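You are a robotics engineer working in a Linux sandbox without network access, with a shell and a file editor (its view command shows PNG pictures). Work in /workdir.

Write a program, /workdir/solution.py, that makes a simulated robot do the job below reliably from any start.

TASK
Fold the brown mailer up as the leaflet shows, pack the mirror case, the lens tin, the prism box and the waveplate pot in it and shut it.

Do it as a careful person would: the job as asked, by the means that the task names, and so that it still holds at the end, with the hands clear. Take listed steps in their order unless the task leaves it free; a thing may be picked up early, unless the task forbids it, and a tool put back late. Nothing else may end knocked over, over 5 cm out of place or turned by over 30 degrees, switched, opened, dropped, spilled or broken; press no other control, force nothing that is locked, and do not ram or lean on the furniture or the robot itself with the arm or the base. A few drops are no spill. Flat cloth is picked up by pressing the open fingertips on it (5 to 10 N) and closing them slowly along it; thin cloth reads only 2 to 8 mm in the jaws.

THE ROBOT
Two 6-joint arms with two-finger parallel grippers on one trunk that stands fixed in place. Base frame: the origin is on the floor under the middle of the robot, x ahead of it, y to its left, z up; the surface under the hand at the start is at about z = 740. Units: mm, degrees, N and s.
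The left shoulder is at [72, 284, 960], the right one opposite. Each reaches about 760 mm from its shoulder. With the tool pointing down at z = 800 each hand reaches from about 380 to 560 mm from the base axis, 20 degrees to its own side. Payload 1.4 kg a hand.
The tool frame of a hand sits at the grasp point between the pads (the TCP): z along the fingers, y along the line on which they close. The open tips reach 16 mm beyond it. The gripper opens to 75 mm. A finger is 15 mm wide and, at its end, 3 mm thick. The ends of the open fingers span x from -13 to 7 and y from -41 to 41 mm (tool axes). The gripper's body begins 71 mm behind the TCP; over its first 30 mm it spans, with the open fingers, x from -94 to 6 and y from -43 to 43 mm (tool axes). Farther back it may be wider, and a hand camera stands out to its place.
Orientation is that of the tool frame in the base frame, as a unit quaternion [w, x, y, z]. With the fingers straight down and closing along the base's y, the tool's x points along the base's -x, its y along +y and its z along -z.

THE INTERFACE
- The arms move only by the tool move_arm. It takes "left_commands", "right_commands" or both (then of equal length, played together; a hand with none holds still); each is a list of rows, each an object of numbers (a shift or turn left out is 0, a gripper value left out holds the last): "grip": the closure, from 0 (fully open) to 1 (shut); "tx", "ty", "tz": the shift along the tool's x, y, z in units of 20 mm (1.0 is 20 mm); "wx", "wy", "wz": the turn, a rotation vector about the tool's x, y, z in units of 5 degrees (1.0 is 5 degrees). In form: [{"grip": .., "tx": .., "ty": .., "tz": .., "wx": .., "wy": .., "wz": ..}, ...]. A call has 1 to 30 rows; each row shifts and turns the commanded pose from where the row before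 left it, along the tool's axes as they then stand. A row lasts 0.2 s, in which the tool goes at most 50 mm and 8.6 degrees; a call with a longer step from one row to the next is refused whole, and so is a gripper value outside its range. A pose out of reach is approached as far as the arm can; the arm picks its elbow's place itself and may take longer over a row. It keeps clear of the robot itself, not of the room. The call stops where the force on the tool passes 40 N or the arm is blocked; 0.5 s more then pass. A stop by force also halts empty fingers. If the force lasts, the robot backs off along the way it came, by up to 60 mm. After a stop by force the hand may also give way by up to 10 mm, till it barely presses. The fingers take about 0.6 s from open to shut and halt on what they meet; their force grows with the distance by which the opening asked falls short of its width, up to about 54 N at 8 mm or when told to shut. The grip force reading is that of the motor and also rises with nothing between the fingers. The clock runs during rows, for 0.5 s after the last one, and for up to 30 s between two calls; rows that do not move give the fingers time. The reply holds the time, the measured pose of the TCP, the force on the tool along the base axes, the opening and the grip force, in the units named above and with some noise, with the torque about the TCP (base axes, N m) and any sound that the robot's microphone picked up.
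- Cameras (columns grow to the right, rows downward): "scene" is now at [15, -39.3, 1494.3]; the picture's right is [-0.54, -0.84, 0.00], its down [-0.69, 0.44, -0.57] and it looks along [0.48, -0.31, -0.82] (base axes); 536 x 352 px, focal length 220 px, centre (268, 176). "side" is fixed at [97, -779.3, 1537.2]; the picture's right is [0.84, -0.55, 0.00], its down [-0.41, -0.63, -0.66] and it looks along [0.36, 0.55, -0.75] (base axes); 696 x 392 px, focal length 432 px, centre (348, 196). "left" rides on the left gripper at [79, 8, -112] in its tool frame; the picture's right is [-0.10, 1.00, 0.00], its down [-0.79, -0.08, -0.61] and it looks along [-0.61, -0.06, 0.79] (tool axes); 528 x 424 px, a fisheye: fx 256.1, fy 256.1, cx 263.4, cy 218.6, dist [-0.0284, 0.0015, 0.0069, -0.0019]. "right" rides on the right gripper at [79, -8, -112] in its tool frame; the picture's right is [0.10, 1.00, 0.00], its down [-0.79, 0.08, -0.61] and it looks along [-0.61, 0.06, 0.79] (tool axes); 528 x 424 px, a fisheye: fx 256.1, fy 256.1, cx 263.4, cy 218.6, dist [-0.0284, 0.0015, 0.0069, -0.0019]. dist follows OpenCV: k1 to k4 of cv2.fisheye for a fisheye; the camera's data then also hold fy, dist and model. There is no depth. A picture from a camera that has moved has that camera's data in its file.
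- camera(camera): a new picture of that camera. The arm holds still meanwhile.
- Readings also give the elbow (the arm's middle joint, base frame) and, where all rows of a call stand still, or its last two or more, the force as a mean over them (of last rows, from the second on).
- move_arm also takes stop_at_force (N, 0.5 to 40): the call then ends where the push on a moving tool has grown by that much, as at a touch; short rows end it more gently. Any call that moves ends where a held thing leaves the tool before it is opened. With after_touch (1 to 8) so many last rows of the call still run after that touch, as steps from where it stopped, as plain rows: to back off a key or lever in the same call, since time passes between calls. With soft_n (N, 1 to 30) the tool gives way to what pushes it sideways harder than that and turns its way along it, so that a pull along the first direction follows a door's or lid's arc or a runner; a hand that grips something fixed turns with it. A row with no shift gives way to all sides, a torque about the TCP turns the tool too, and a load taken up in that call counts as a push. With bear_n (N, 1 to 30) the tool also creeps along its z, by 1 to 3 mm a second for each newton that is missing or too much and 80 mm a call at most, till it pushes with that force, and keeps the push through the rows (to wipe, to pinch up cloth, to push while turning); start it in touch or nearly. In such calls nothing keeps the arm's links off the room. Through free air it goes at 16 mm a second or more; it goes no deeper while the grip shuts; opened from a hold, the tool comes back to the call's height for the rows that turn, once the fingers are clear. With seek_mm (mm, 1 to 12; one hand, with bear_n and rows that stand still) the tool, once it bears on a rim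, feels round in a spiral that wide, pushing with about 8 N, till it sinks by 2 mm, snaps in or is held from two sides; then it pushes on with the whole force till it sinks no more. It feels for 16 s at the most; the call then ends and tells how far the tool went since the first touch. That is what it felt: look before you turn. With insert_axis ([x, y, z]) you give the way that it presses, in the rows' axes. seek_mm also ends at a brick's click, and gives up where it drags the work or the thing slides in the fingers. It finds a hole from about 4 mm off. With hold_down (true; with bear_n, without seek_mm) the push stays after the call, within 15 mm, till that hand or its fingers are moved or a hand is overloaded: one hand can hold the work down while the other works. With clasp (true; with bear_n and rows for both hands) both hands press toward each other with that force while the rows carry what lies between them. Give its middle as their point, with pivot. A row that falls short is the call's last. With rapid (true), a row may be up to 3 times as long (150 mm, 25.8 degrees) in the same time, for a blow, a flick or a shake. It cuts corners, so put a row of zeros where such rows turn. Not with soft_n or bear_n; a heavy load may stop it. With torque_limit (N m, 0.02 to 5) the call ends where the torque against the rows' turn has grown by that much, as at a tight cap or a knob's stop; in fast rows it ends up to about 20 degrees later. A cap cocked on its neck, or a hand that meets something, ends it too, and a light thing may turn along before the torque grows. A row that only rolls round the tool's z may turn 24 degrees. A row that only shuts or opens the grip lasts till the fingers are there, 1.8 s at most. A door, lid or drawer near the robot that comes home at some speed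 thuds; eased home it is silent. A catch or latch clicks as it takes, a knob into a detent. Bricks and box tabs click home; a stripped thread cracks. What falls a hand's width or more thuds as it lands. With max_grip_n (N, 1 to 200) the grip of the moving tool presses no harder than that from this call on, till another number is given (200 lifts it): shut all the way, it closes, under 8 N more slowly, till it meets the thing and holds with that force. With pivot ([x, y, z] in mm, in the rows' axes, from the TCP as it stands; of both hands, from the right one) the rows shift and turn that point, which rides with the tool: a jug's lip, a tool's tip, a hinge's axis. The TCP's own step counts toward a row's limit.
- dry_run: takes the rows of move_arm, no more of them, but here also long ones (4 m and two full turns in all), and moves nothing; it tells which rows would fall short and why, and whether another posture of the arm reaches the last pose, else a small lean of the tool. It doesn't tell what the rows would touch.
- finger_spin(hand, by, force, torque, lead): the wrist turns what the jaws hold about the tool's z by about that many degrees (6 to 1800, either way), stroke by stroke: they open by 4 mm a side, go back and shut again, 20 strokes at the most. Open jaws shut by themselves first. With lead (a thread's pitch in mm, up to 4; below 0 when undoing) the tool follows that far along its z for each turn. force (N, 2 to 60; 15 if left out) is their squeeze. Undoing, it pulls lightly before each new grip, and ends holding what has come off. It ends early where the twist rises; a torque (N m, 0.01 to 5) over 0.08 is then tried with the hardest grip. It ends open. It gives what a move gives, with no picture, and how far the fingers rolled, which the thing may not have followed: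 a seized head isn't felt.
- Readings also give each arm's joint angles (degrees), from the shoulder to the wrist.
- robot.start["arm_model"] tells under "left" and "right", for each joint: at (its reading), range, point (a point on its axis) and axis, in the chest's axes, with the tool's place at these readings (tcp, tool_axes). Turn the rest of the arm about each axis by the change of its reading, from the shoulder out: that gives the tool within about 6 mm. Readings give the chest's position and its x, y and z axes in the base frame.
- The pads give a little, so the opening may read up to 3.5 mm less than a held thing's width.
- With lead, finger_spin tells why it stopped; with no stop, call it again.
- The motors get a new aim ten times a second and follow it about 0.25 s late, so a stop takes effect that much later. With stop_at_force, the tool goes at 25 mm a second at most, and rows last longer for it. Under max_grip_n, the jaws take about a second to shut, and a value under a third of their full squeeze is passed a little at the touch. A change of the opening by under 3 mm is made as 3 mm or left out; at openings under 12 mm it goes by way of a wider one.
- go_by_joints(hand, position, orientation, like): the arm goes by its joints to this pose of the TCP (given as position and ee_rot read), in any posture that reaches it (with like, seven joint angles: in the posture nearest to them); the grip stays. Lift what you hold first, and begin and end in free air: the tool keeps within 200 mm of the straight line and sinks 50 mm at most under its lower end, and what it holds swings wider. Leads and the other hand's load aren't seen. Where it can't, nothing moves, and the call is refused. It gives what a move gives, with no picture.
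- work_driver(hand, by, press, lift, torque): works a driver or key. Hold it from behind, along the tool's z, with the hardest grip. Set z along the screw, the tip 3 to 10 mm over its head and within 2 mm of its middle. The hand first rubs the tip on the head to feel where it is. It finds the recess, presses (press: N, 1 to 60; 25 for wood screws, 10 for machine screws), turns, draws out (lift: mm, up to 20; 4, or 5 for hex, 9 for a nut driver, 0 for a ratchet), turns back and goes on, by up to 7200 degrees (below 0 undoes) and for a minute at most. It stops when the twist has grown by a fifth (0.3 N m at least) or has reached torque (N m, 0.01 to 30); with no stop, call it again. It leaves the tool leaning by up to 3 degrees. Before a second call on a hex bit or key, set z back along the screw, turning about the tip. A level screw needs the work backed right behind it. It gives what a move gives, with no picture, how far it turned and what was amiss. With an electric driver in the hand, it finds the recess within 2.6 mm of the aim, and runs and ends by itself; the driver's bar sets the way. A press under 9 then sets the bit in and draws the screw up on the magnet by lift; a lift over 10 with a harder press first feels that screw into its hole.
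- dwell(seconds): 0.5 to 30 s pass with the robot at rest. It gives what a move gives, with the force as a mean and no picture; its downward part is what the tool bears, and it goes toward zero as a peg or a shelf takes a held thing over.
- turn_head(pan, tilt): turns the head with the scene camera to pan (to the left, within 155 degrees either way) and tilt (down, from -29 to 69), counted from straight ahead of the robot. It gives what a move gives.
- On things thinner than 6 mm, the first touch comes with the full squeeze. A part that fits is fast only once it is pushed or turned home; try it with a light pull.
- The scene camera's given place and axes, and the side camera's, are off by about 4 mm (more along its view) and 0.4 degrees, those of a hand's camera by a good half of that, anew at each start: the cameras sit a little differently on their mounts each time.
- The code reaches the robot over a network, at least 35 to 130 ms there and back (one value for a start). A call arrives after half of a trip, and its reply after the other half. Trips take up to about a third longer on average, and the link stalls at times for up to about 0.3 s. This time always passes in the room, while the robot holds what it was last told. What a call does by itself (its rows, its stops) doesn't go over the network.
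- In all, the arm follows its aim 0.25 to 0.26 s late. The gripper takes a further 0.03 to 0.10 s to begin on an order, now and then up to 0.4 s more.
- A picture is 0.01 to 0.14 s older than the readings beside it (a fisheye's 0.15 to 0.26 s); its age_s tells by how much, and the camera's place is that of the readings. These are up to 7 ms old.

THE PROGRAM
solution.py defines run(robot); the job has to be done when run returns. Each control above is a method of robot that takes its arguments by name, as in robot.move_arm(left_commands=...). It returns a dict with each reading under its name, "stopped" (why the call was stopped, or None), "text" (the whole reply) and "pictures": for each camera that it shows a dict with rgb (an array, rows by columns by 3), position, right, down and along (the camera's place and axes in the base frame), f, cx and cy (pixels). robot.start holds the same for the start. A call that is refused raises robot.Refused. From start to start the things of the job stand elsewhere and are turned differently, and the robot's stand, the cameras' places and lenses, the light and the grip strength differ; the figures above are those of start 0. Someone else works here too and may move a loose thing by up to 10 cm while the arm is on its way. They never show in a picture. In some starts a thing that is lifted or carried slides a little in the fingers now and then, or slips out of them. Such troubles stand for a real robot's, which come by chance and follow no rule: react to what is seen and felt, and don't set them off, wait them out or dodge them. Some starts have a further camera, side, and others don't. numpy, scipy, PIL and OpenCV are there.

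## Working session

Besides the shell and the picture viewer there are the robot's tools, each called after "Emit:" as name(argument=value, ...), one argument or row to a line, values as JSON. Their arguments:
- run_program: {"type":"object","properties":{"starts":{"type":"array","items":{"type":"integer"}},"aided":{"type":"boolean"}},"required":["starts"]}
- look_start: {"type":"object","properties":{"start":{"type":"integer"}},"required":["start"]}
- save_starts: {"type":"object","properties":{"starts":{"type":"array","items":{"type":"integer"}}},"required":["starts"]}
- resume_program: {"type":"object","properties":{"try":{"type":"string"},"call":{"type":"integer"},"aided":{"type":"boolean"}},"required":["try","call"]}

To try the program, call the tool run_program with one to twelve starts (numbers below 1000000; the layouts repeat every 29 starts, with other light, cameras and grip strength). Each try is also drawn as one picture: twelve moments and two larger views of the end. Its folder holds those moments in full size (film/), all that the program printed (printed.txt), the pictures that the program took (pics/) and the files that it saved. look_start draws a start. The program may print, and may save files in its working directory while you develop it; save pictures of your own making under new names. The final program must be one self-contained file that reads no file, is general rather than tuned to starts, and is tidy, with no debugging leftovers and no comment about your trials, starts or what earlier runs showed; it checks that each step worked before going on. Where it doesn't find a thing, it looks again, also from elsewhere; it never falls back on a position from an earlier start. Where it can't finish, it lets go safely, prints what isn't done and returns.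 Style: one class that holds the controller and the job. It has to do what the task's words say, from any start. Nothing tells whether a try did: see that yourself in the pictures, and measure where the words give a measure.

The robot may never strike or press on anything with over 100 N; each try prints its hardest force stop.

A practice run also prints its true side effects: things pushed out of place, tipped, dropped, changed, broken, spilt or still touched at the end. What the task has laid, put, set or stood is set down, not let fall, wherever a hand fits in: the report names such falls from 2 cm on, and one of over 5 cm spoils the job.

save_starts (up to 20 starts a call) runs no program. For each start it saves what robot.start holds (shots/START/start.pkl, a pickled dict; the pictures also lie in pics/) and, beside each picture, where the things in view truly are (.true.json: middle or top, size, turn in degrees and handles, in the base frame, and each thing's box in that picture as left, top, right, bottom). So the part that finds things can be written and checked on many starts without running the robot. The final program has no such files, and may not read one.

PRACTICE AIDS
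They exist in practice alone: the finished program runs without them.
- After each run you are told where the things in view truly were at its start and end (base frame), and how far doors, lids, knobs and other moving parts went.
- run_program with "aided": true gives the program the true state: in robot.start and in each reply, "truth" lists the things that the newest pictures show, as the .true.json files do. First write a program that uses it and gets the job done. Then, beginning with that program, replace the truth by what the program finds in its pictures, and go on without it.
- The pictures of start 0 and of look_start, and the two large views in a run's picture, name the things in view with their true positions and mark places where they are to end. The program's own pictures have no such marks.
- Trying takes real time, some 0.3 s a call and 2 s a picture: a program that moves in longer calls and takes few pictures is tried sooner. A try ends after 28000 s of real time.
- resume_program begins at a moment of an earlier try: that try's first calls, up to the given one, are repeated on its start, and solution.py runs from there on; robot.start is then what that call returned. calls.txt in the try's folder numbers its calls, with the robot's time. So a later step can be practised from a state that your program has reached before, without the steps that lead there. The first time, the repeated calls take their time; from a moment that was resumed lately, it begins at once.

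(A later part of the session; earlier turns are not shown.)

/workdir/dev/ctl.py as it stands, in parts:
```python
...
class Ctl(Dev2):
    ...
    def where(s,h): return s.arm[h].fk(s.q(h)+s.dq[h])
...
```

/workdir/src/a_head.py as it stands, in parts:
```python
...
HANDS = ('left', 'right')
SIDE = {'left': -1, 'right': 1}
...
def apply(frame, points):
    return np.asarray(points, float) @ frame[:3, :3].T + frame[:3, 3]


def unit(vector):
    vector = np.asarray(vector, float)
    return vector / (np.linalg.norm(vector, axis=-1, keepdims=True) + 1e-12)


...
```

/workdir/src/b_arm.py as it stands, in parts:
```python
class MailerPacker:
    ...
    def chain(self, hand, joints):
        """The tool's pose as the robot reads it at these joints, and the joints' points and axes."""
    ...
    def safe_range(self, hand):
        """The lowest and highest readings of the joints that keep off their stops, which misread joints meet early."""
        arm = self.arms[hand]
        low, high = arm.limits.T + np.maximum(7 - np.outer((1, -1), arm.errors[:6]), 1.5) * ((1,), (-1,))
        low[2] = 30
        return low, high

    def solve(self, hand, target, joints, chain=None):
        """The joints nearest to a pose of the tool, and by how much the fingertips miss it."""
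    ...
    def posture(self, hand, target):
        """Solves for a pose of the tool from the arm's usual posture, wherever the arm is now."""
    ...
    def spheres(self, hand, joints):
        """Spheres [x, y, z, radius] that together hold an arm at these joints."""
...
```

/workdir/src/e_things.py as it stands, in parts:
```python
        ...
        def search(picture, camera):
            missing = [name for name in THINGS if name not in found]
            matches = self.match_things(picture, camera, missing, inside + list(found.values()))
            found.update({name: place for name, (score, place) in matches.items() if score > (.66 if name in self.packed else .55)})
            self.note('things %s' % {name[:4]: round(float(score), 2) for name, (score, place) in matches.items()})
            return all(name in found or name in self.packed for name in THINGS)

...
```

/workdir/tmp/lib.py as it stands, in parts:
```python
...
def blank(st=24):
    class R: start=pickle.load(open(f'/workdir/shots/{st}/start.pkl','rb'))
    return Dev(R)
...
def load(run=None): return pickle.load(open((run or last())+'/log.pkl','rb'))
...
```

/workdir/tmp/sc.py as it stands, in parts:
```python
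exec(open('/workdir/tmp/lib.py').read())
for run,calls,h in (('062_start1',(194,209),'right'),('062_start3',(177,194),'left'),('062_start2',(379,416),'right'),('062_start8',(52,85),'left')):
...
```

Emit:
run_program(
  starts=[1],
  aided=true,
)

```text
start 1: the program ran to its end; ended at 55 s after 423 calls; force stops 0; side effects: none; picture: runs/063_start1/film.png
truly, at the start (base frame, mm): brown mailer middle [347.0, 71.0, 741.0], turned -144.0 degrees; mirror case middle [359.0, 414.0, 749.0], turned -21.0 degrees; brown mailer inside top [349.0, 68.0, 743.0], turned -144.0 degrees; lens tin middle [439.0, 345.0, 749.0], turned -77.0 degrees; prism box middle [283.0, -267.0, 749.0], turned 44.0 degrees; waveplate pot middle [377.0, -278.0, 749.0], turned -108.0 degrees; brown mailer right back ear middle [294.0, -86.0, 741.0], turned to 0.0 degrees (shut 90.0, open 0.0); brown mailer right lid wing middle [363.0, -159.0, 741.0], turned to 0.0 degrees (shut 90.0, open 0.0); brown mailer back wall middle [404.0, -9.0, 741.0], turned to -0.0 degrees (shut 90.0, open 0.0); brown mailer right outer wall middle [233.0, -11.0, 741.0], turned to 0.0 degrees (shut 90.0, open 0.0); brown mailer lid middle [460.0, -87.0, 741.0], turned to 0.0 degrees (shut 90.0, open 0.0); brown mailer right wall top middle [205.0, -31.0, 741.0], turned to 0.0 degrees (shut 90.0, open 0.0); brown mailer right inner wall middle [177.0, -51.0, 741.0], turned to 0.0 degrees (shut 90.0, open 0.0); brown mailer left front ear middle [400.0, 228.0, 741.0], turned to -0.0 degrees (shut 90.0, open 0.0); brown mailer tuck flap middle [514.0, -162.0, 741.0], turned to -0.0 degrees (shut 90.0, open 0.0); brown mailer front wall middle [290.0, 150.0, 741.0], turned to 0.0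 degrees (shut 90.0, open 0.0)
truly, at the end (base frame, mm): brown mailer middle [347.0, 71.0, 741.0], turned -144.0 degrees; mirror case middle [359.0, 414.0, 749.0], turned -21.0 degrees; brown mailer inside top [349.0, 68.0, 743.0], turned -144.0 degrees; lens tin middle [439.0, 345.0, 749.0], turned -77.0 degrees; prism box middle [283.0, -267.0, 749.0], turned 44.0 degrees; waveplate pot middle [377.0, -278.0, 749.0], turned -108.0 degrees; brown mailer left front ear middle [400.0, 228.0, 741.0], turned to -0.0 degrees (shut 90.0, open 0.0); brown mailer front wall middle [290.0, 150.0, 741.0], turned to 0.0 degrees (shut 90.0, open 0.0); brown mailer right lid wing middle [363.0, -159.0, 741.0], turned to 0.0 degrees (shut 90.0, open 0.0)
truly, parts that move: brown mailer right back ear turns from 90 (shut) to 0 (open) degrees: 0 at the start, 0 to 0 on the way, 0 at the end; brown mailer right lid wing turns from 90 (shut) to 0 (open) degrees: 0 at the start, 0 to 0 on the way, 0 at the end; brown mailer back wall turns from 90 (shut) to 0 (open) degrees: -0 at the start, -0 to -0 on the way, -0 at the end; brown mailer right outer wall turns from 90 (shut) to 0 (open) degrees: 0 at the start, 0 to 0 on the way, 0 at the end; brown mailer lid turns from 90 (shut) to 0 (open) degrees: 0 at the start, 0 to 0 on the way, 0 at the end; brown mailer right wall top turns from 90 (shut) to 0 (open) degrees: 0 at the start, 0 to 0 on the way, 0 at the end; brown mailer right inner wall turns from 90 (shut) to 0 (open) degrees: 0 at the start, 0 to 0 on the way, 0 at the end; brown mailer left front ear turns from 90 (shut) to 0 (open) degrees: -0 at the start, -0 to -0 on the way, -0 at the end
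left hand would fall short: row 1, 2, 27, 28 (row 1: joint 4 at its end (1 is at the shoulder); short by 45.0 mm and 11.0 degrees; no clear posture reaches the last pose from here; it does with the tool turned by [-13.0, 3.0, -8.0] degrees about the base axes)
right hand would fall short: row 1, 2 (row 1: joint 4 at its end (1 is at the shoulder); short by 69.0 mm and 18.0 degrees; another posture of the arm reaches the last pose)
DONE 3
```

```bash
cd /workdir && cat > tmp/sc2.py <<'E'
exec(open('/workdir/tmp/lib.py').read())
out=pickle.load(open('/workdir/runs/063_start1/probe.pkl','rb')); s=blank(1)
import collections
print(collections.Counter(re.sub(r'[-\d.]+','#',t.split('(')[1].split(';')[0]) if '(' in t else t[:40] for h,P,t in out))
D=[]
for h,P,t in out:
    m=re.search(r'short: row ([\d, ]+)',t); rows=[int(v) for v in re.findall(r'\d+',m[1])] if m else []
    late=[r for r in rows if r>2]
    if not late or late[0]==3: 
        if not late: D.append((h,None,P[-1]))
        continue
    k=late[0]-2   # first pose that is short
    q,_=s.posture(h,P[0])
    for i in range(k+1): q,miss=s.solve(h,P[i],q,s.chain)
    lim=s.arms[h].limits
    if miss>.5 or (q<lim[:,0]+3).any() or (q>lim[:,1]-3).any(): continue
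    sh=re.search(r"row %d: the arm would meet the robot's body; short by ([\d.]+)"%late[0],t)
    d=unit(P[k][:3,3]-P[k-1][:3,3]); B=P[k].copy(); B[:3,3]-=d*(float(sh[1]) if sh else 6)
    D.append((h,q,B,bool(sh),d))
pickle.dump(D,open('/workdir/tmp/probe.pkl','wb'))
H=[d for d in D if d[1] is not None]; print(len(H),len(D))
for h,q,B,ex,d in sorted(H,key=lambda d:apply(d[2],(84,0,-116))[2])[::3]:
    o=-SIDE[h]; T,P,_=s.chain(h,s.solve(h,B,q,s.chain)[0]); f=lambda p:(np.asarray(p)*(1,o,1)).round().astype(int)
    print(h[0],int(ex),q.round().astype(int),'cam',f(apply(B,(79,o*8,-112))),'palm',f(apply(B,(-44,0,-95))),'J5',f(P[4]),'J4',f(P[3]),d.round(1)*10)
E
python3 tmp/sc2.py
```

```text
Counter({"row #: the arm would meet the robot's body": 177, 'row #: joint # at its end ': 132, 'every row is in reach': 110, "row #: the arm can't take that pose from this posture": 1})
200 419
r 1 [ 55  19 157 -40  96  -5] cam [188 166 794] palm [231  73 865] J5 [214  86 943] J4 [168 151 970] [-10.   0.   0.]
l 1 [-37  17 149  -1  57 -40] cam [185 438 807] palm [295 420 862] J5 [290 463 931] J4 [242 429 991] [-10.   0.   0.]
l 1 [-50  11 155 -20  68 -19] cam [153 452 814] palm [252 492 879] J5 [228 507 955] J4 [182 450 996] [  0. -10.   0.]
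r 1 [ 57  33 119   3 110  55] cam [191 -13 819] palm [306 -13 866] J5 [291 -31 944] J4 [252  24 994] [-10.   0.   0.]
r 1 [-27  -9 170 -17 116  36] cam [189 327 825] palm [227 421 897] J5 [235 391 973] J4 [ 167  356 1009] [-8.  6.  0.]
r 1 [-50   7 153 -17  66 -15] cam [164 451 829] palm [257 497 898] J5 [230 510 974] J4 [ 182  451 1010] [ 0. 10.  0.]
r 1 [-13  -8 163  13 128  80] cam [231 274 832] palm [223 380 897] J5 [259 343 960] J4 [ 207  332 1024] [-10.   0.   0.]
r 1 [-38   7 155 -10  98  17] cam [189 376 835] palm [259 468 880] J5 [266 461 961] J4 [ 211  418 1008] [-8.  6.  0.]
r 1 [-11  -5 157  31  49 -90] cam [220 386 838] palm [234 283 906] J5 [268 336 958] J4 [ 232  330 1034] [-10.   0.   0.]
r 0 [ 68  43  98  18  84 -21] cam [235  -3 837] palm [ 225 -124  867] J5 [ 237 -131  948] J4 [ 213  -72 1002] [-10.   0.   0.]
r 1 [-54   8 151   9  63 -37] cam [114 447 840] palm [229 471 880] J5 [218 510 951] J4 [ 185  466 1014] [-8.  6.  0.]
l 0 [-64  14 139  36  58 -84] cam [ 88 534 842] palm [195 496 893] J5 [181 556 946] J4 [ 169  531 1025] [  0. -10.   0.]
r 1 [ 20 -16 168  -5  71 -31] cam [186 307 846] palm [237 212 908] J5 [242 236 985] J4 [ 172  260 1026] [-10.   0.   0.]
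r 1 [ 31  15 144   3  96  37] cam [189 157 847] palm [311 165 869] J5 [321 151 949] J4 [ 269  181 1007] [-10.   0.   0.]
l 1 [ 12 -11 164 -14 102  -1] cam [190 296 853] palm [292 268 919] J5 [274 257 997] J4 [ 198  272 1028] [-10.   0.   0.]
r 1 [ 57  19 129   7  58 -68] cam [309  61 854] palm [226 -10 913] J5 [263   3 985] J4 [ 225   58 1035] [-10.   0.   0.]
l 1 [ 43   2 153  -6 101   0] cam [189 212 857] palm [268 130 905] J5 [258 123 986] J4 [ 204  171 1028] [-10.   0.   0.]
r 1 [-46   9 144  -5  92  -6] cam [176 455 856] palm [268 522 905] J5 [267 518 986] J4 [ 217  466 1029] [ 0. 10.  0.]
r 1 [ 36   0 153  -4  90   1] cam [190 218 860] palm [278 146 909] J5 [276 148 991] J4 [ 217  190 1033] [-10.   0.   0.]
r 1 [-40   0 157   3  92  27] cam [180 339 861] palm [234 448 884] J5 [247 455 964] J4 [ 199  415 1021] [-8.  6.  0.]
r 1 [-60  21 135  14  80   5] cam [156 450 860] palm [218 558 865] J5 [219 587 941] J4 [ 194  542 1006] [ 0. 10.  0.]
l 0 [-45  16 140  14  81 -19] cam [147 445 862] palm [262 490 873] J5 [273 516 950] J4 [ 236  479 1015] [  0. -10.   0.]
l 1 [ 47  21 127  30 110  63] cam [168  70 868] palm [288  96 891] J5 [295  53 960] J4 [ 266   84 1032] [-10.   0.   0.]
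l 1 [-46  -7 158  14  69 -80] cam [130 507 871] palm [220 427 901] J5 [217 459 975] J4 [ 176  418 1036] [-8. -6.  0.]
l 1 [ 12 -30 163  27  49 -76] cam [229 323 874] palm [205 223 944] J5 [ 233  265 1008] J4 [ 172  277 1064] [-10.   0.   0.]
l 1 [ 46   1 149   6  79 -21] cam [200 215 871] palm [233 103 912] J5 [248 108 992] J4 [ 201  155 1043] [-10.   0.   0.]
r 1 [ 55 -13 157  -8  79 -20] cam [189 187 877] palm [198  86 949] J5 [ 199  110 1027] J4 [ 152  174 1054] [-10.   0.   0.]
r 1 [ 47  11 146  15  94   2] cam [155 217 874] palm [238 125 876] J5 [255 102 952] J4 [ 219  138 1020] [-10.   0.   0.]
r 1 [ 56   8 141   9  92   8] cam [157 153 878] palm [232  59 911] J5 [236  51 992] J4 [ 198  104 1044] [-10.   0.   0.]
l 1 [ 58  -3 143  56 127 113] cam [124 103 881] palm [198 178 946] J5 [193 110 991] J4 [ 182  126 1073] [-10.   0.   0.]
r 1 [ -6 -40 167  19 112  22] cam [129 292 883] palm [222 345 947] J5 [ 221  317 1024] J4 [ 148  309 1064] [-10.   0.   0.]
l 1 [-10  -9 158  24 104  50] cam [173 245 883] palm [238 349 899] J5 [272 337 972] J4 [ 224  329 1041] [-10.   0.   0.]
l 1 [ 63 -23 159  13 108  37] cam [ 79 174 888] palm [180 129 945] J5 [ 161  121 1024] J4 [ 126  184 1067] [-10.   0.   0.]
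r 1 [ 77   8 130  27 126  47] cam [ 80  75 894] palm [174  17 952] J5 [ 139  -15 1018] J4 [ 125   41 1079] [-10.   0.   0.]
l 1 [ 54  14 120  32  50 -63] cam [288  91 895] palm [228   6 964] J5 [ 281   13 1026] J4 [ 247   57 1089] [-10.   0.   0.]
r 1 [ 25 -38 165  16  78   3] cam [126 260 894] palm [221 210 957] J5 [ 217  229 1036] J4 [ 147  260 1070] [-10.   0.   0.]
r 1 [  0 -24 160  32 112  82] cam [197 209 894] palm [217 327 929] J5 [ 241  299 1002] J4 [ 187  299 1066] [-10.   0.   0.]
l 1 [  2 -36 159  43 124  57] cam [138 248 903] palm [202 337 962] J5 [ 225  296 1029] J4 [ 169  297 1091] [-10.   0.   0.]
r 1 [ 67  26 108  26  76 -59] cam [294  13 903] palm [211 -76 931] J5 [ 234  -83 1009] J4 [ 208  -27 1067] [-10.   0.   0.]
l 1 [-23  -1 156  20  82  35] cam [166 264 901] palm [240 363 883] J5 [267 385 957] J4 [ 225  368 1027] [-10.   0.   0.]
l 1 [-10 -21 152  45 121  73] cam [195 251 907] palm [216 364 954] J5 [ 258  335 1017] J4 [ 215  327 1089] [-10.   0.   0.]
l 0 [ 74  40  84  58 109  94] cam [  86 -132  908] palm [ 204 -100  932] J5 [ 194 -146  998] J4 [ 183 -111 1074] [-10.   0.   0.]
l 1 [ 61 -12 149  30 112  77] cam [ 78 101 909] palm [193 132 944] J5 [ 183   99 1018] J4 [ 154  147 1080] [-10.   0.   0.]
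r 1 [ 18 -13 155  27  76  -9] cam [135 292 908] palm [240 226 923] J5 [269 236 998] J4 [ 218  252 1063] [-10.   0.   0.]
r 0 [ 57  37 110  51  95  14] cam [167 115 914] palm [247  35 864] J5 [275 -17 920] J4 [ 266   -4 1003] [-10.   0.   0.]
l 0 [ 42  23 133  43  90 -40] cam [237 261 911] palm [238 145 867] J5 [283 105 922] J4 [ 273  114 1005] [-10.   0.   0.]
r 1 [ 32 -22 156  24  79  13] cam [113 238 916] palm [224 187 942] J5 [ 240  193 1022] J4 [ 185  226 1076] [-10.   0.   0.]
l 1 [ 52   4 146  20 101 -42] cam [231 241 919] palm [220 118 902] J5 [225  90 978] J4 [ 193  131 1043] [-10.   0.   0.]
l 1 [ 46 -10 150  30  97  23] cam [105 214 920] palm [217 160 929] J5 [ 229  136 1006] J4 [ 191  172 1071] [-10.   0.   0.]
r 1 [ 56 -17 146  51 119 102] cam [100 100 924] palm [187 178 968] J5 [ 181  126 1030] J4 [ 158  159 1104] [-10.   0.   0.]
l 1 [-70  12 144  24  72  59] cam [221 420 923] palm [160 517 875] J5 [153 562 943] J4 [ 140  526 1017] [  0. -10.   0.]
r 1 [ 70  27 107  31  98 -37] cam [247  53 928] palm [209 -66 924] J5 [ 208  -89 1002] J4 [ 188  -36 1064] [-10.   0.   0.]
r 1 [ 75  27 100  44 112  36] cam [105   9 931] palm [197 -72 955] J5 [ 180 -107 1026] J4 [ 166  -59 1093] [-10.   0.   0.]
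r 1 [ 45  22 138  39 106 -33] cam [226 268 927] palm [236 163 860] J5 [266 108 912] J4 [255 117 995] [-10.   0.   0.]
r 1 [ 43  13 135  43  89 -37] cam [226 258 932] palm [235 139 899] J5 [273 104 962] J4 [ 255  121 1042] [-10.   0.   0.]
l 1 [ 28 -13 144  55 108  85] cam [148 143 939] palm [223 240 958] J5 [ 255  199 1021] J4 [ 227  213 1099] [-10.   0.   0.]
r 1 [ 72  23 103  30  86 -27] cam [221  20 944] palm [192 -96 976] J5 [ 200 -101 1057] J4 [ 178  -38 1109] [-10.   0.   0.]
l 0 [ 67  42  90  58 102 -34] cam [262  55 943] palm [233 -56 894] J5 [ 241 -109  956] J4 [ 230  -86 1035] [-10.   0.   0.]
r 1 [ 68  36 101  46 107 -53] cam [295  51 947] palm [233 -45 897] J5 [230 -91 964] J4 [ 215  -58 1039] [-10.   0.   0.]
l 1 [ 10 -18 149  45  79 -21] cam [131 329 950] palm [232 256 949] J5 [ 269  263 1022] J4 [ 225  271 1093] [-10.   0.   0.]
r 1 [-33 -16 145  37  87  12] cam [148 331 953] palm [243 411 965] J5 [ 259  426 1044] J4 [ 212  396 1106] [-10.   0.   0.]
r 0 [ 54  20 113  50  80   2] cam [177 134 962] palm [244  31 940] J5 [ 280    4 1008] J4 [ 259   33 1084] [-10.   0.   0.]
l 1 [ 32   9 141  48 107 -24] cam [186 309 969] palm [240 219 903] J5 [280 170 956] J4 [ 267  178 1038] [-10.   0.   0.]
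l 1 [ 57  12 124  52  92 -29] cam [218 197 972] palm [217  77 938] J5 [ 243   36 1004] J4 [ 226   60 1082] [-10.   0.   0.]
l 1 [-19  -1 147  47  71  38] cam [171 249 976] palm [237 336 917] J5 [280 375 974] J4 [ 258  367 1055] [-10.   0.   0.]
r 1 [ 33 -12 140  49  99  -1] cam [142 272 983] palm [242 198 972] J5 [ 266  171 1045] J4 [ 228  194 1116] [-10.   0.   0.]
r 0 [ 44  13 122  60  90   2] cam [171 204 994] palm [251 122 945] J5 [ 292   83 1003] J4 [ 279   95 1085] [-10.   0.   0.]
```

```bash
cd /workdir && cat > tmp/sc3.py <<'E'
exec(open('/workdir/tmp/lib.py').read())
D=pickle.load(open('/workdir/tmp/probe.pkl','rb')); s=blank(1)
for a in s.arms.values(): a.errors[:]=0; a.width=75
H=[d for d in D if d[1] is not None and d[3]]
F=[]
for h,q,B,ex,d in H:
    q=s.solve(h,B,q,s.chain)[0]; S=s.spheres(h,q); P=s.chain(h,q)[1]; F.append((h,q,B,S,P))
def seg(p,a,b):
    t=np.clip((p-a)@(b-a)/((b-a)@(b-a)),0,1); return np.linalg.norm(p-a-t[:,None]*(b-a),axis=1)
def gaps(S,P,box,rf,ru):
    X=S[21:,:3]; r=S[21:,3]
    g1=np.linalg.norm(X-np.clip(X,*box),axis=1)-r
    g2=seg(X,P[0]-(0,0,30),P[0]+(0,0,45))-r-rf
    g3=seg(X,P[1],P[2])-r-ru
    return g1,g2,g3
box=np.array([(-200,-412,700),(157,412,890)])
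rows=[]
for h,q,B,S,P in F:
    g=gaps(S,P,box,60,42); rows.append([ (x.min(),x.argmin()//7+3,x.argmin()%7) for x in g]+[apply(B,(84,0,-116)).round(),q.round()])
for k in range(3):
    R=[r for r in rows if min(range(3),key=lambda i:r[i][0])==k]; print('nearest',k,len(R))
    for link in range(3,8):
        v=np.array([r[k][0] for r in R if r[k][1]==link])
        if len(v): print('  link',link,len(v),np.sort(v).round())
for r in rows:
    if min(x[0] for x in r[:3])>14: print([(round(x[0]),int(x[1]),int(x[2])) for x in r[:3]],r[3],r[4])
E
python3 tmp/sc3.py
```

```text
nearest 0 164
  link 5 70 [-22. -22. -22. -22. -22. -22. -22. -22. -22. -22. -22. -22. -22. -22. -22. -21. -19. -17. -17. -17. -16. -16. -16. -14. -14. -12.  -8.  -7.  -7.  -6.  -6.  -4.  -3.  -3.  -2.  -2.  -1.  -1.  -0.
  -0.   1.   2.   2.   2.   3.   3.   4.   4.   5.   5.   5.   5.   6.   6.   6.   7.   8.   8.   8.   8.   8.   8.   9.  11.  11.  11.  13.  13.  13.  16.]
  link 6 46 [-29. -29. -27. -27. -23. -23. -22. -21. -19. -19. -18. -17. -16. -15. -14. -13. -13. -11. -11. -11. -10.  -9.  -8.  -7.  -6.  -6.  -5.  -5.  -4.  -4.  -4.  -4.  -3.  -3.  -3.  -2.   0.   1.   1.
   3.   4.   4.   6.   6.  13.  19.]
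  link 7 48 [-22. -22. -20. -20. -19. -17. -17. -16. -15. -14. -14. -14. -13. -12. -12. -12. -12. -12. -11. -11.  -9.  -9.  -8.  -8.  -8.  -8.  -8.  -7.  -7.  -6.  -5.  -5.  -5.  -5.  -4.  -4.  -3.  -2.  -2.
  -1.   0.   5.   5.   6.  16.  21.  21.  24.]
nearest 1 9
  link 5 9 [-18. -15. -14. -12.  -3.  -2.  -2.  -1.  10.]
nearest 2 3
  link 5 3 [ 0.  1. 10.]
[(21, 7, 0), (222, 7, 0), (230, 5, 0)] [305. -92. 890.] [ 63.  35. 116.  24. 103. -65.]
[(19, 6, 0), (226, 6, 0), (229, 3, 6)] [322.  93. 878.] [ 57.  29. 114.  30.  78. -68.]
[(16, 7, 0), (243, 7, 0), (204, 5, 0)] [290. -59. 951.] [ 66.  36. 100.  46. 107. -55.]
[(16, 5, 0), (106, 5, 0), (131, 5, 0)] [ 176. -444.  857.] [-46.  10. 144.  -5.  92.  -6.]
[(24, 7, 0), (102, 7, 0), (131, 5, 0)] [229. 421. 929.] [-70.  14. 142.  25.  72.  58.]
[(21, 7, 0), (236, 7, 0), (202, 5, 0)] [302. -43. 952.] [ 67.  42.  94.  54. 111. -60.]
```

```bash
cd /workdir && cat > tmp/sc4.py <<'E'
exec(open('/workdir/tmp/sc3.py').read().split('rows=[]')[0])
Bs=np.array([f[2] for f in F]); O=np.array([-SIDE[f[0]] for f in F]); Ps=np.array([f[4] for f in F])
def model(p,full=False):
    cx,cy,cz,cr, rx,ry,rz,rr, bx,bz,br, yw,z1,fr,fh,c2x,c2z,c2r,xt,yt=p
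    G=[]
    for (x,y,z,r) in ((cx,cy,cz,cr),(c2x,cy,c2z,c2r),(rx,ry,rz,rr),(rx,-ry,rz,rr),(bx,0,bz,br)):
        X=np.einsum('nij,nj->ni',Bs[:,:3,:3],np.c_[np.full(len(O),x),y*O,np.full(len(O),z)])+Bs[:,:3,3]
        G.append(np.linalg.norm(X-np.clip(X,(-200,-yw,700),(157,yw,z1)),axis=1)-r)
        c=Ps[:,0]; G.append(np.hypot(np.maximum(np.hypot(*(X-c)[:,:2].T)-fr,0),np.maximum(X[:,2]-fh,0))-r)
    G=np.array(G); return G if full else G.min(0)
best=None
rng=np.random.default_rng(0)
p0=np.array([84,8,-116,30, -44,45,-90,35, -44,-130,55, 412,885,55,970,60,-110,20,100,100.])
for i in range(12):
    f=least_squares(lambda p:np.r_[model(p),(p-p0)/40],p0+rng.normal(0,8,len(p0))*(i>0),loss='soft_l1',f_scale=2)
    if best is None or f.cost<best.cost: best=f
p=best.x; print(p.round()); r=model(p); print(np.sort(r).round()); G=model(p,1); print(np.bincount(G.argmin(0)))
for i in np.flatnonzero(abs(r)>8): print(round(r[i]),G[:,i].argmin(),F[i][1].round(),(apply(Bs[i],(84,0,-116))*(1,O[i],1)).round(),(Bs[i][:3,3]*(1,O[i],1)).round())
E
python3 tmp/sc4.py
```

```text
[ 193.    8.  -34.    0.   -8.   38.  -15.   23.  -47.  -81.   78.  426.  860.   41.  970.   81. -128.   23.  100.  100.]
[-9. -8. -7. -6. -6. -5. -5. -5. -5. -4. -4. -4. -4. -3. -3. -3. -3. -3. -3. -3. -2. -2. -2. -2. -2. -2. -2. -2. -1. -1. -1. -1. -1. -1. -1. -1. -1. -1. -1. -1. -1. -1. -1. -1. -1. -1. -0. -0. -0.
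 -0. -0. -0. -0. -0. -0. -0. -0. -0. -0. -0. -0. -0. -0. -0. -0. -0. -0. -0. -0. -0. -0. -0. -0. -0. -0. -0. -0. -0. -0. -0. -0. -0. -0. -0. -0. -0. -0. -0. -0. -0. -0. -0. -0. -0. -0. -0. -0. -0.
 -0. -0. -0. -0. -0. -0. -0. -0. -0. -0. -0. -0. -0. -0. -0. -0. -0. -0. -0. -0.  0.  0.  0.  0.  0.  0.  0.  0.  0.  0.  0.  0.  0.  0.  1.  1.  1.  1.  1.  1.  1.  1.  1.  1.  1.  2.  2.  2.  2.
  2.  2.  2.  2.  2.  2.  2.  3.  3.  3.  3.  4.  4.  5.  5.  5.  6.  6.  6.  6.  7.  7.  8.  9. 10. 10. 10. 11. 13.]
[66  2 19  2  9  0 32  0 46]
10 8 [ -0.  -6. 158.  20.  79. -52.] [162. 390. 882.] [225. 302. 788.]
-8 8 [-32.   6. 156.   5. 108.  77.] [273. 313. 845.] [243. 429. 765.]
10 8 [ 57.  29. 114.  30.  78. -68.] [322.  93. 878.] [262.   3. 785.]
-9 8 [-51.   7. 153.  17.  55. -84.] [120. 493. 821.] [232. 417. 776.]
10 6 [  6.   2. 149.  34.  89. -51.] [179. 385. 919.] [215. 313. 801.]
9 8 [-10.  -2. 155.  30.  49. -89.] [211. 391. 838.] [234. 253. 806.]
11 8 [ 46.   1. 148.   6.  79. -22.] [190. 219. 873.] [233.  98. 807.]
8 6 [ 52.  15. 119.  33.  50. -64.] [284. 100. 895.] [206. -16. 864.]
13 4 [-70.  14. 142.  25.  72.  58.] [229. 421. 929.] [213. 473. 796.]
```

```bash
cd /workdir && cat > tmp/sc5.py <<'E'
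exec(open('/workdir/tmp/sc3.py').read().split('rows=[]')[0])
Bs=np.array([f[2] for f in F]); O=np.array([-SIDE[f[0]] for f in F]); Ps=np.array([f[4] for f in F])
def model(p):
    cx,cz,cr,bx,by,bz,br,yw,z1,fr,fh=p; G=[]
    for (x,y,z,r) in ((cx,8,cz,cr),(bx,by,bz,br),(bx,-by,bz,br)):
        X=np.einsum('nij,nj->ni',Bs[:,:3,:3],np.c_[np.full(len(O),x),y*O,np.full(len(O),z)])+Bs[:,:3,3]
        G.append(np.linalg.norm(X-np.clip(X,(-200,-yw,700),(157,yw,z1)),axis=1)-r)
        c=Ps[:,0]; G.append(np.hypot(np.maximum(np.hypot(*(X-c)[:,:2].T)-fr,0),np.maximum(X[:,2]-fh,0))-r)
    return np.array(G)
p0=np.array([81,-122,32,-47,10,-85,70,415,870,50,970.]); rng=np.random.default_rng(1); best=None
def res(p):
    r=model(p).min(0); return np.r_[np.where(r>0,8*r,r*.5),(p-p0)/15]
for i in range(8):
    f=least_squares(res,p0+rng.normal(0,4,len(p0)))
    if best is None or f.cost<best.cost: best=f
p=best.x; print(p.round()); G=model(p); r=G.min(0); print(np.percentile(r,[0,5,25,50,75,95,100]).round(),np.bincount(G.argmin(0)))
for k in range(6):
    v=r[G.argmin(0)==k]
    if len(v): print(k,np.percentile(v,[0,25,50,75,100]).round())
E
python3 tmp/sc5.py
```

```text
[  81. -116.   31.  -44.   -0.  -46.   89.  425.  854.   61.  965.]
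[-30. -22. -13.  -6.  -3.   0.   1.] [48 18 78  1 31]
0 [-15.  -7.  -4.  -1.   0.]
1 [-27. -17. -11.  -3.   1.]
2 [-30. -16.  -8.  -4.   1.]
3 [-12. -12. -12. -12. -12.]
4 [-22. -12.  -8.  -4.   1.]
```

```bash
cd /workdir && cat > tmp/q.py <<'E'
exec(open('/workdir/tmp/lib.py').read())
for d in sorted(glob.glob('/workdir/runs/06[02]*')+glob.glob('/workdir/runs/05[78]*')):
    if not os.path.exists(d+'/notes.txt'): continue
    L={e['call']:e for e in load(d)}; o=os.path.basename(d)
    for m in re.finditer(r'== state (\S+) (.*)call (\d+)',open(d+'/notes.txt').read()):
        if int(m[3]) in L and (not m[1].isdigit() or 2<=int(m[1])<=5):
            t=L[int(m[3])]['T'].get('brown mailer')
            if t: o+=f" | {m[1][:6]} {t['centre'][0]:.0f},{t['centre'][1]:.0f},{t['yaw']:.0f}"
    print(o[:200])
E
python3 tmp/q.py; grep -n "" runs/062_start2/notes.txt | sed -n '/state 7/,/state 9/p' | cut -c1-220
```

```text
057_start24 | roll_s 388,4,-89 | fold_w 389,4,-89 | fold_f 389,4,-89 | pack 395,2,-86 | shut 394,1,-87
058_start0 | clear_ 538,-261,85 | lay_ou 403,-46,-10 | loosen 404,-44,-10 | stand_ 403,-47,-10 | stand_ 404,-45,-9 | turn_m 398,-2,-90 | tuck_e 398,-3,-90 | raise_ 405,-4,-90 | roll_f 405,-4,-90 | rol
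058_start10 | clear_ 525,65,44 | lay_ou 403,-43,-10
058_start2
058_start3 | clear_ 418,-189,-72 | lay_ou 407,-52,-14 | loosen 407,-48,-14 | stand_ 392,-87,-15
060_start10 | loosen 404,-41,-10 | stand_ 403,-43,-10 | stand_ 403,-43,-10 | turn_m 387,-9,-91
062_start1 | 2 391,34,-167 | 3 391,31,-167 | 4 390,34,-168 | 5 391,33,-168
062_start12 | 2 394,-36,-15 | 3 395,-35,-15 | 4 394,-37,-15 | 5 395,-37,-15
062_start2 | 2 384,38,-167 | 3 385,37,-168 | 4 384,39,-168 | 5 384,38,-168
062_start3 | 2 392,-38,-11 | 3 392,-35,-11 | 4 392,-37,-11 | 5 392,-34,-10
062_start8
64:== state 7 fold the right ears in call 235
65: >> 238 stopped in row 3 (right hand): the force on the tool passed its limit at 40 N (the readings are from after the stop); the commanded pose is now the measured one
66:MISHAP raise the right side: stopped in row 3 (right hand): the force on the tool passed its limit at 40 N (the readings are from after the stop); the commanded pose is now the measured one #238 d=2,-0,-1 tilt 13 FW=7
67: fit 0.95 w465/493 BW~77(77) RO~1(0) #248 d=1,0,-1
68:RETRY raise the right side #248
69: fit 0.94 FW~87(77) BW~76(77) LID~2(0) #249 d=1,0,-1
70:pinch #252 d=1,-2,-1 FW=89 | l [-68 -67 35] e[0 0 0] F[0 0 2] w2.4
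71: fit 0.95 FW~87(89) BW~77(77) #254 d=1,-0,-1
72:under #257 d=3,1,-1 tilt 12 FW=77 | r [233 -15 5] e[0 0 -1] F[1 1 -1] w0.0 | l [-66 -63 62] e[2 0 0] F[1 1 0] w2.2
73:down #258 d=3,2,0 FW=88 RO=10 RT=5 RI=4 | r [230 -11 24] e[1 -1 1] F[0 -1 -2] w0.0 | l [-63 -64 37] e[5 3 2] F[0 0 17] w2.4
74:O up #259 d=3,2,0 RO=85 | r [115 -10 107] e[-1 0 1] F[2 0 0] w0.0
75: fit 0.94 w448/454 BW~76(76) RO~39(39) #261 d=1,-1,-1 RO=39 RT=1 RI=1
76:== state 8 raise the right side call 261
77: fit 0.94 FW~87(86) BW~76(76) LID~2(0) #266 d=0,-0,-1 FW=86
78:pinch #269 d=0,-1,0 FW=88 | r [-69 -68 34] e[-1 -1 -1] F[1 0 3] w2.2
79: fit 0.93 FW~87(89) BW~76(76) #271 d=-0,-1,-1
80:under #274 d=-2,1,-1 tilt 13 FW=76 | l [234 -16 5] e[1 -1 -1] F[2 2 -2] w0.0 | r [-68 -64 62] e[0 -1 0] F[-1 1 0] w2.2
81:down #275 d=-3,5,-1 tilt 1 FW=88 LO=10 LT=5 LI=5 | l [229 -11 23] e[0 -1 0] F[1 -1 -2] w0.0 | r [-62 -62 36] e[6 5 1] F[0 -1 17] w2.2
82:O up #276 d=-3,5,-1 LO=85 | l [116 -11 107] e[0 -1 0] F[2 1 -1] w0.0
83: fit 0.92 w695/752 BW~76(76) LO~40(39) #278 d=-0,0,-1 LO=39 LT=1 LI=1
84:== state 9 raise the left side call 278
```

```bash
cd /workdir && cat > tmp/q.py <<'E'
exec(open('/workdir/tmp/lib.py').read())
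L=load('/workdir/runs/062_start2'); s=blank(2)
for e in L:
    if e['call'] in (235,236,237,238,255,256,257):
        n=e['now']; print(e['call'],e['name'],n['right_joint angles'],n['right_position'],n['right_contact_force'],n['right_torque'])
print(e['errors']['right'].round(1), s.arms['right'].limits.T)
for h in HANDS: s.arms[h].errors=e['errors'][h]
print(s.safe_range('right'))
print([ (k,v['centre']) for k,v in e['T'].items() if 'mailer' not in k])
print([x['reply']['text'][-400:] for x in L if x['call']==238])
E
python3 tmp/q.py; ls runs/062_start2/film | head -20
```

```text
235 camera [6.4, 17.3, 0.0, 111.1, 50.4, 80.4, 47.1] [354.4, -207.0, 873.7] [-0.6, -0.1, -0.9] [-0.01, 0.01, -0.02]
236 move_arm [-19.3, 42.2, 0.0, 102.0, 54.7, 41.2, -32.7] [369.0, -292.2, 813.4] [0.5, -0.8, 0.2] [-0.06, 0.0, -0.02]
237 move_arm [-17.8, 50.4, 0.0, 104.9, 41.2, 40.6, -30.0] [368.0, -281.4, 750.6] [-0.7, 0.0, 0.3] [-0.03, 0.03, 0.02]
238 move_arm [-14.5, 49.2, 0.0, 108.1, 35.9, 38.7, -24.9] [367.4, -257.3, 751.4] [0.9, -1.2, 0.4] [0.02, 0.02, -0.03]
255 move_arm [-20.1, 39.5, 0.0, 106.1, 51.5, 40.9, -30.9] [362.2, -292.1, 815.5] [-0.4, 0.2, 1.7] [0.0, 0.02, -0.02]
256 move_arm [-18.3, 49.1, 0.0, 107.6, 38.6, 40.3, -28.5] [363.7, -281.0, 751.2] [-0.8, 0.4, 0.8] [-0.01, -0.04, 0.04]
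257 move_arm [-13.1, 46.7, 0.0, 113.0, 29.0, 39.0, -20.0] [363.2, -247.8, 750.0] [0.9, -1.5, -1.4] [-0.01, 0.0, 0.0]
[ 0.1  0.   0.1  0.6 -0.8  3.2 -0.3 -0.4  0.1  0.6  1.3  1.1 -4.9 -0.  -0.  -0.   4.3 -4.7 -0.4] [[-148.  -88.    2.  -88.    2. -118.]
 [ 173.  118.  175.   88.  178.  118.]]
(array([-141.1,  -81. ,   30. ,  -81.6,    9.8, -114.2]), array([165.9, 111. , 167.9,  80.4, 171.8, 107.8]))
[('mirror case', [457.0, 401.0, 749.0]), ('lens tin', [536.0, 269.0, 749.0]), ('prism box', [277.0, -492.0, 749.0]), ('waveplate pot', [523.0, -392.0, 749.0]), ('stapler arm', [790.0, 339.0, 781.0]), ('stapler', [790.0, 340.0, 756.0])]
["0, -170.0]\nright joints allow a turn about the tool's z of: [150.0, -90.0]\nchest position: [-0.0, -0.0, 960.1]\nchest axes: [[1.0, 0.0, 0.0], [0.0, 1.0, 0.0], [0.0, 0.0, 1.0]]\nhead pan, tilt: [0.0, 59.9]\nstops so far: 1, the hardest at 40 N\nstopped in row 3 (right hand): the force on the tool passed its limit at 40 N (the readings are from after the stop); the commanded pose is now the measured one"]
00_0s.png
01_75s.png
02_242s.png
03_399s.png
04_554s.png
05_659s.png
06_780s.png
07_823s.png
08_917s.png
09_967s.png
10_1021s.png
11_1021s.png
```

```bash
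cd /workdir && python3 tmp/f.py r062_start12 303 316 328 330 2>&1 | tail -3; grep -n "" runs/062_start12/notes.txt | sed -n '/state 10/,/state 15/p' | cut -c1-190
```

```text
    i=[k for k,e in enumerate(L) if e['call']==c][0]; e=L[i]; n=L[min(i+1,len(L)-1)]; p=e['reply']['pictures']['scene']
                                                                                        ~~~~~~~~~~~~~~~~~~~~~~^^^^^^^^^
KeyError: 'scene'
79:== state 10 square the back wall call 258
80:T #262 d=1,2,0 RBE=89 RO=85 RT=94 RI=12 | r [101 -5 53] e[0 -4 -3] F[0 0 3] w56.2
81:I #263 d=1,2,0 RO=89 RT=98 RI=49 | r [89 -1 17] e[-4 2 4] F[0 -1 2] w42.6
82:pinch 8.9 #265 d=1,2,0 RT=72 RI=108 | r [106 -1 17] e[1 2 0] F[0 2 0] w9.1
83: >> 266 heard: click, click
84:drag #266 d=1,2,0 RT=83 RI=97 | r [104 1 9] e[-1 4 1] F[1 -1 19] w9.2
85: fit 0.90 w952/2613/4869 LID~0(1) #270 d=-0,2,0 LID=1
86:== state 11 roll the right side in call 270
87: fit 0.92 FW~90(88) BW~88(88) LID~1(1) #275 d=0,1,-1
88:pinch #278 d=0,-1,-1 | r [-69 -66 33] e[-1 1 -2] F[1 0 2] w2.2
89: fit 0.89 FW~90(89) BW~88(88) #280 d=1,2,0
90:T #284 d=1,3,0 LBE=89 LO=84 LT=93 LI=12 | l [102 -6 53] e[1 -5 -2] F[0 -1 4] w56.0
91:I #285 d=1,3,0 LO=89 LT=98 LI=49 | l [90 -1 19] e[-3 2 6] F[1 -2 3] w40.4
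92:pinch 13.8 #287 d=-0,3,0 LT=77 LI=104 | l [106 -1 18] e[1 2 1] F[-1 0 0] w9.1
93: >> 288 heard: click, click
94:drag #288 d=-0,3,0 LT=82 LI=98 | l [105 3 15] e[0 6 7] F[1 -2 21] w9.4
95: fit 0.87 w1702/3451/6262 LID~1(0) #292 d=1,2,0
96:== state 12 roll the left side in call 292
97: fit 0.91 LID~1(0) LW~-1(-1) RW~2(1) #299 d=0,1,-0
98: fit 0.81 w1538/1559 LID~-0(0) #303 d=-1,6,-1 FW=89
99:wing max #307 d=-1,6,-1 LID=-7 RW=172 | r [63 73 105] e[2 6 1] F[0 -1 -2] w0.0
100: fit 0.90 w1190/1460/2055 LID~-1(-1) RW~104(103) #311 d=1,1,0 LID=-1 RW=103
101:== state 13 fold the right wing call 311
102: fit 0.75 w2071/2077 LID~-3(-1) #316 d=-0,11,2
103:wing max #320 d=-0,11,2 LID=-9 LW=147 | l [54 63 106] e[-6 -4 2] F[-2 -2 -2] w0.0
104: fit 0.90 w1676/1736/2639 LID~-1(-1) LW~89(87) #324 d=0,1,-1 LID=-1 LW=87
105:RETRY fold the left wing #324
106: fit 0.77 w2332/2378 LID~-3(-1) #328 d=1,8,0
107:wing max #332 d=1,8,0 LID=-6 LW=172 | l [64 74 110] e[4 7 6] F[0 -2 -2] w0.0
108: fit 0.91 w1490/2101/1614 LID~-1(-1) LW~103(103) #336 d=-0,0,0 LID=-1 LW=103
109:== state 14 fold the left wing call 336
110: fit 0.91 LID~-1(-1) #340 d=1,1,0
111:tuck grip #343 d=1,1,0 LID=1 | l [23 67 228] e[3 -1 1] F[-1 1 0] w2.0
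112:tuck max #344 d=1,1,0 LID=-38 TK=109 | l [24 132 172] e[4 2 2] F[1 -2 4] w2.0
113: fit 0.91 w915/883 LID~-16(-17) TK~56(56) #352 d=0,2,-1 LID=-17 TK=56
114:== state 15 fold the tuck flap call 352
```

```bash
cd /workdir && python3 tmp/f.py r062_start12 303 316 328 336 2>&1 | tail -3
```

```text
(no output)
```

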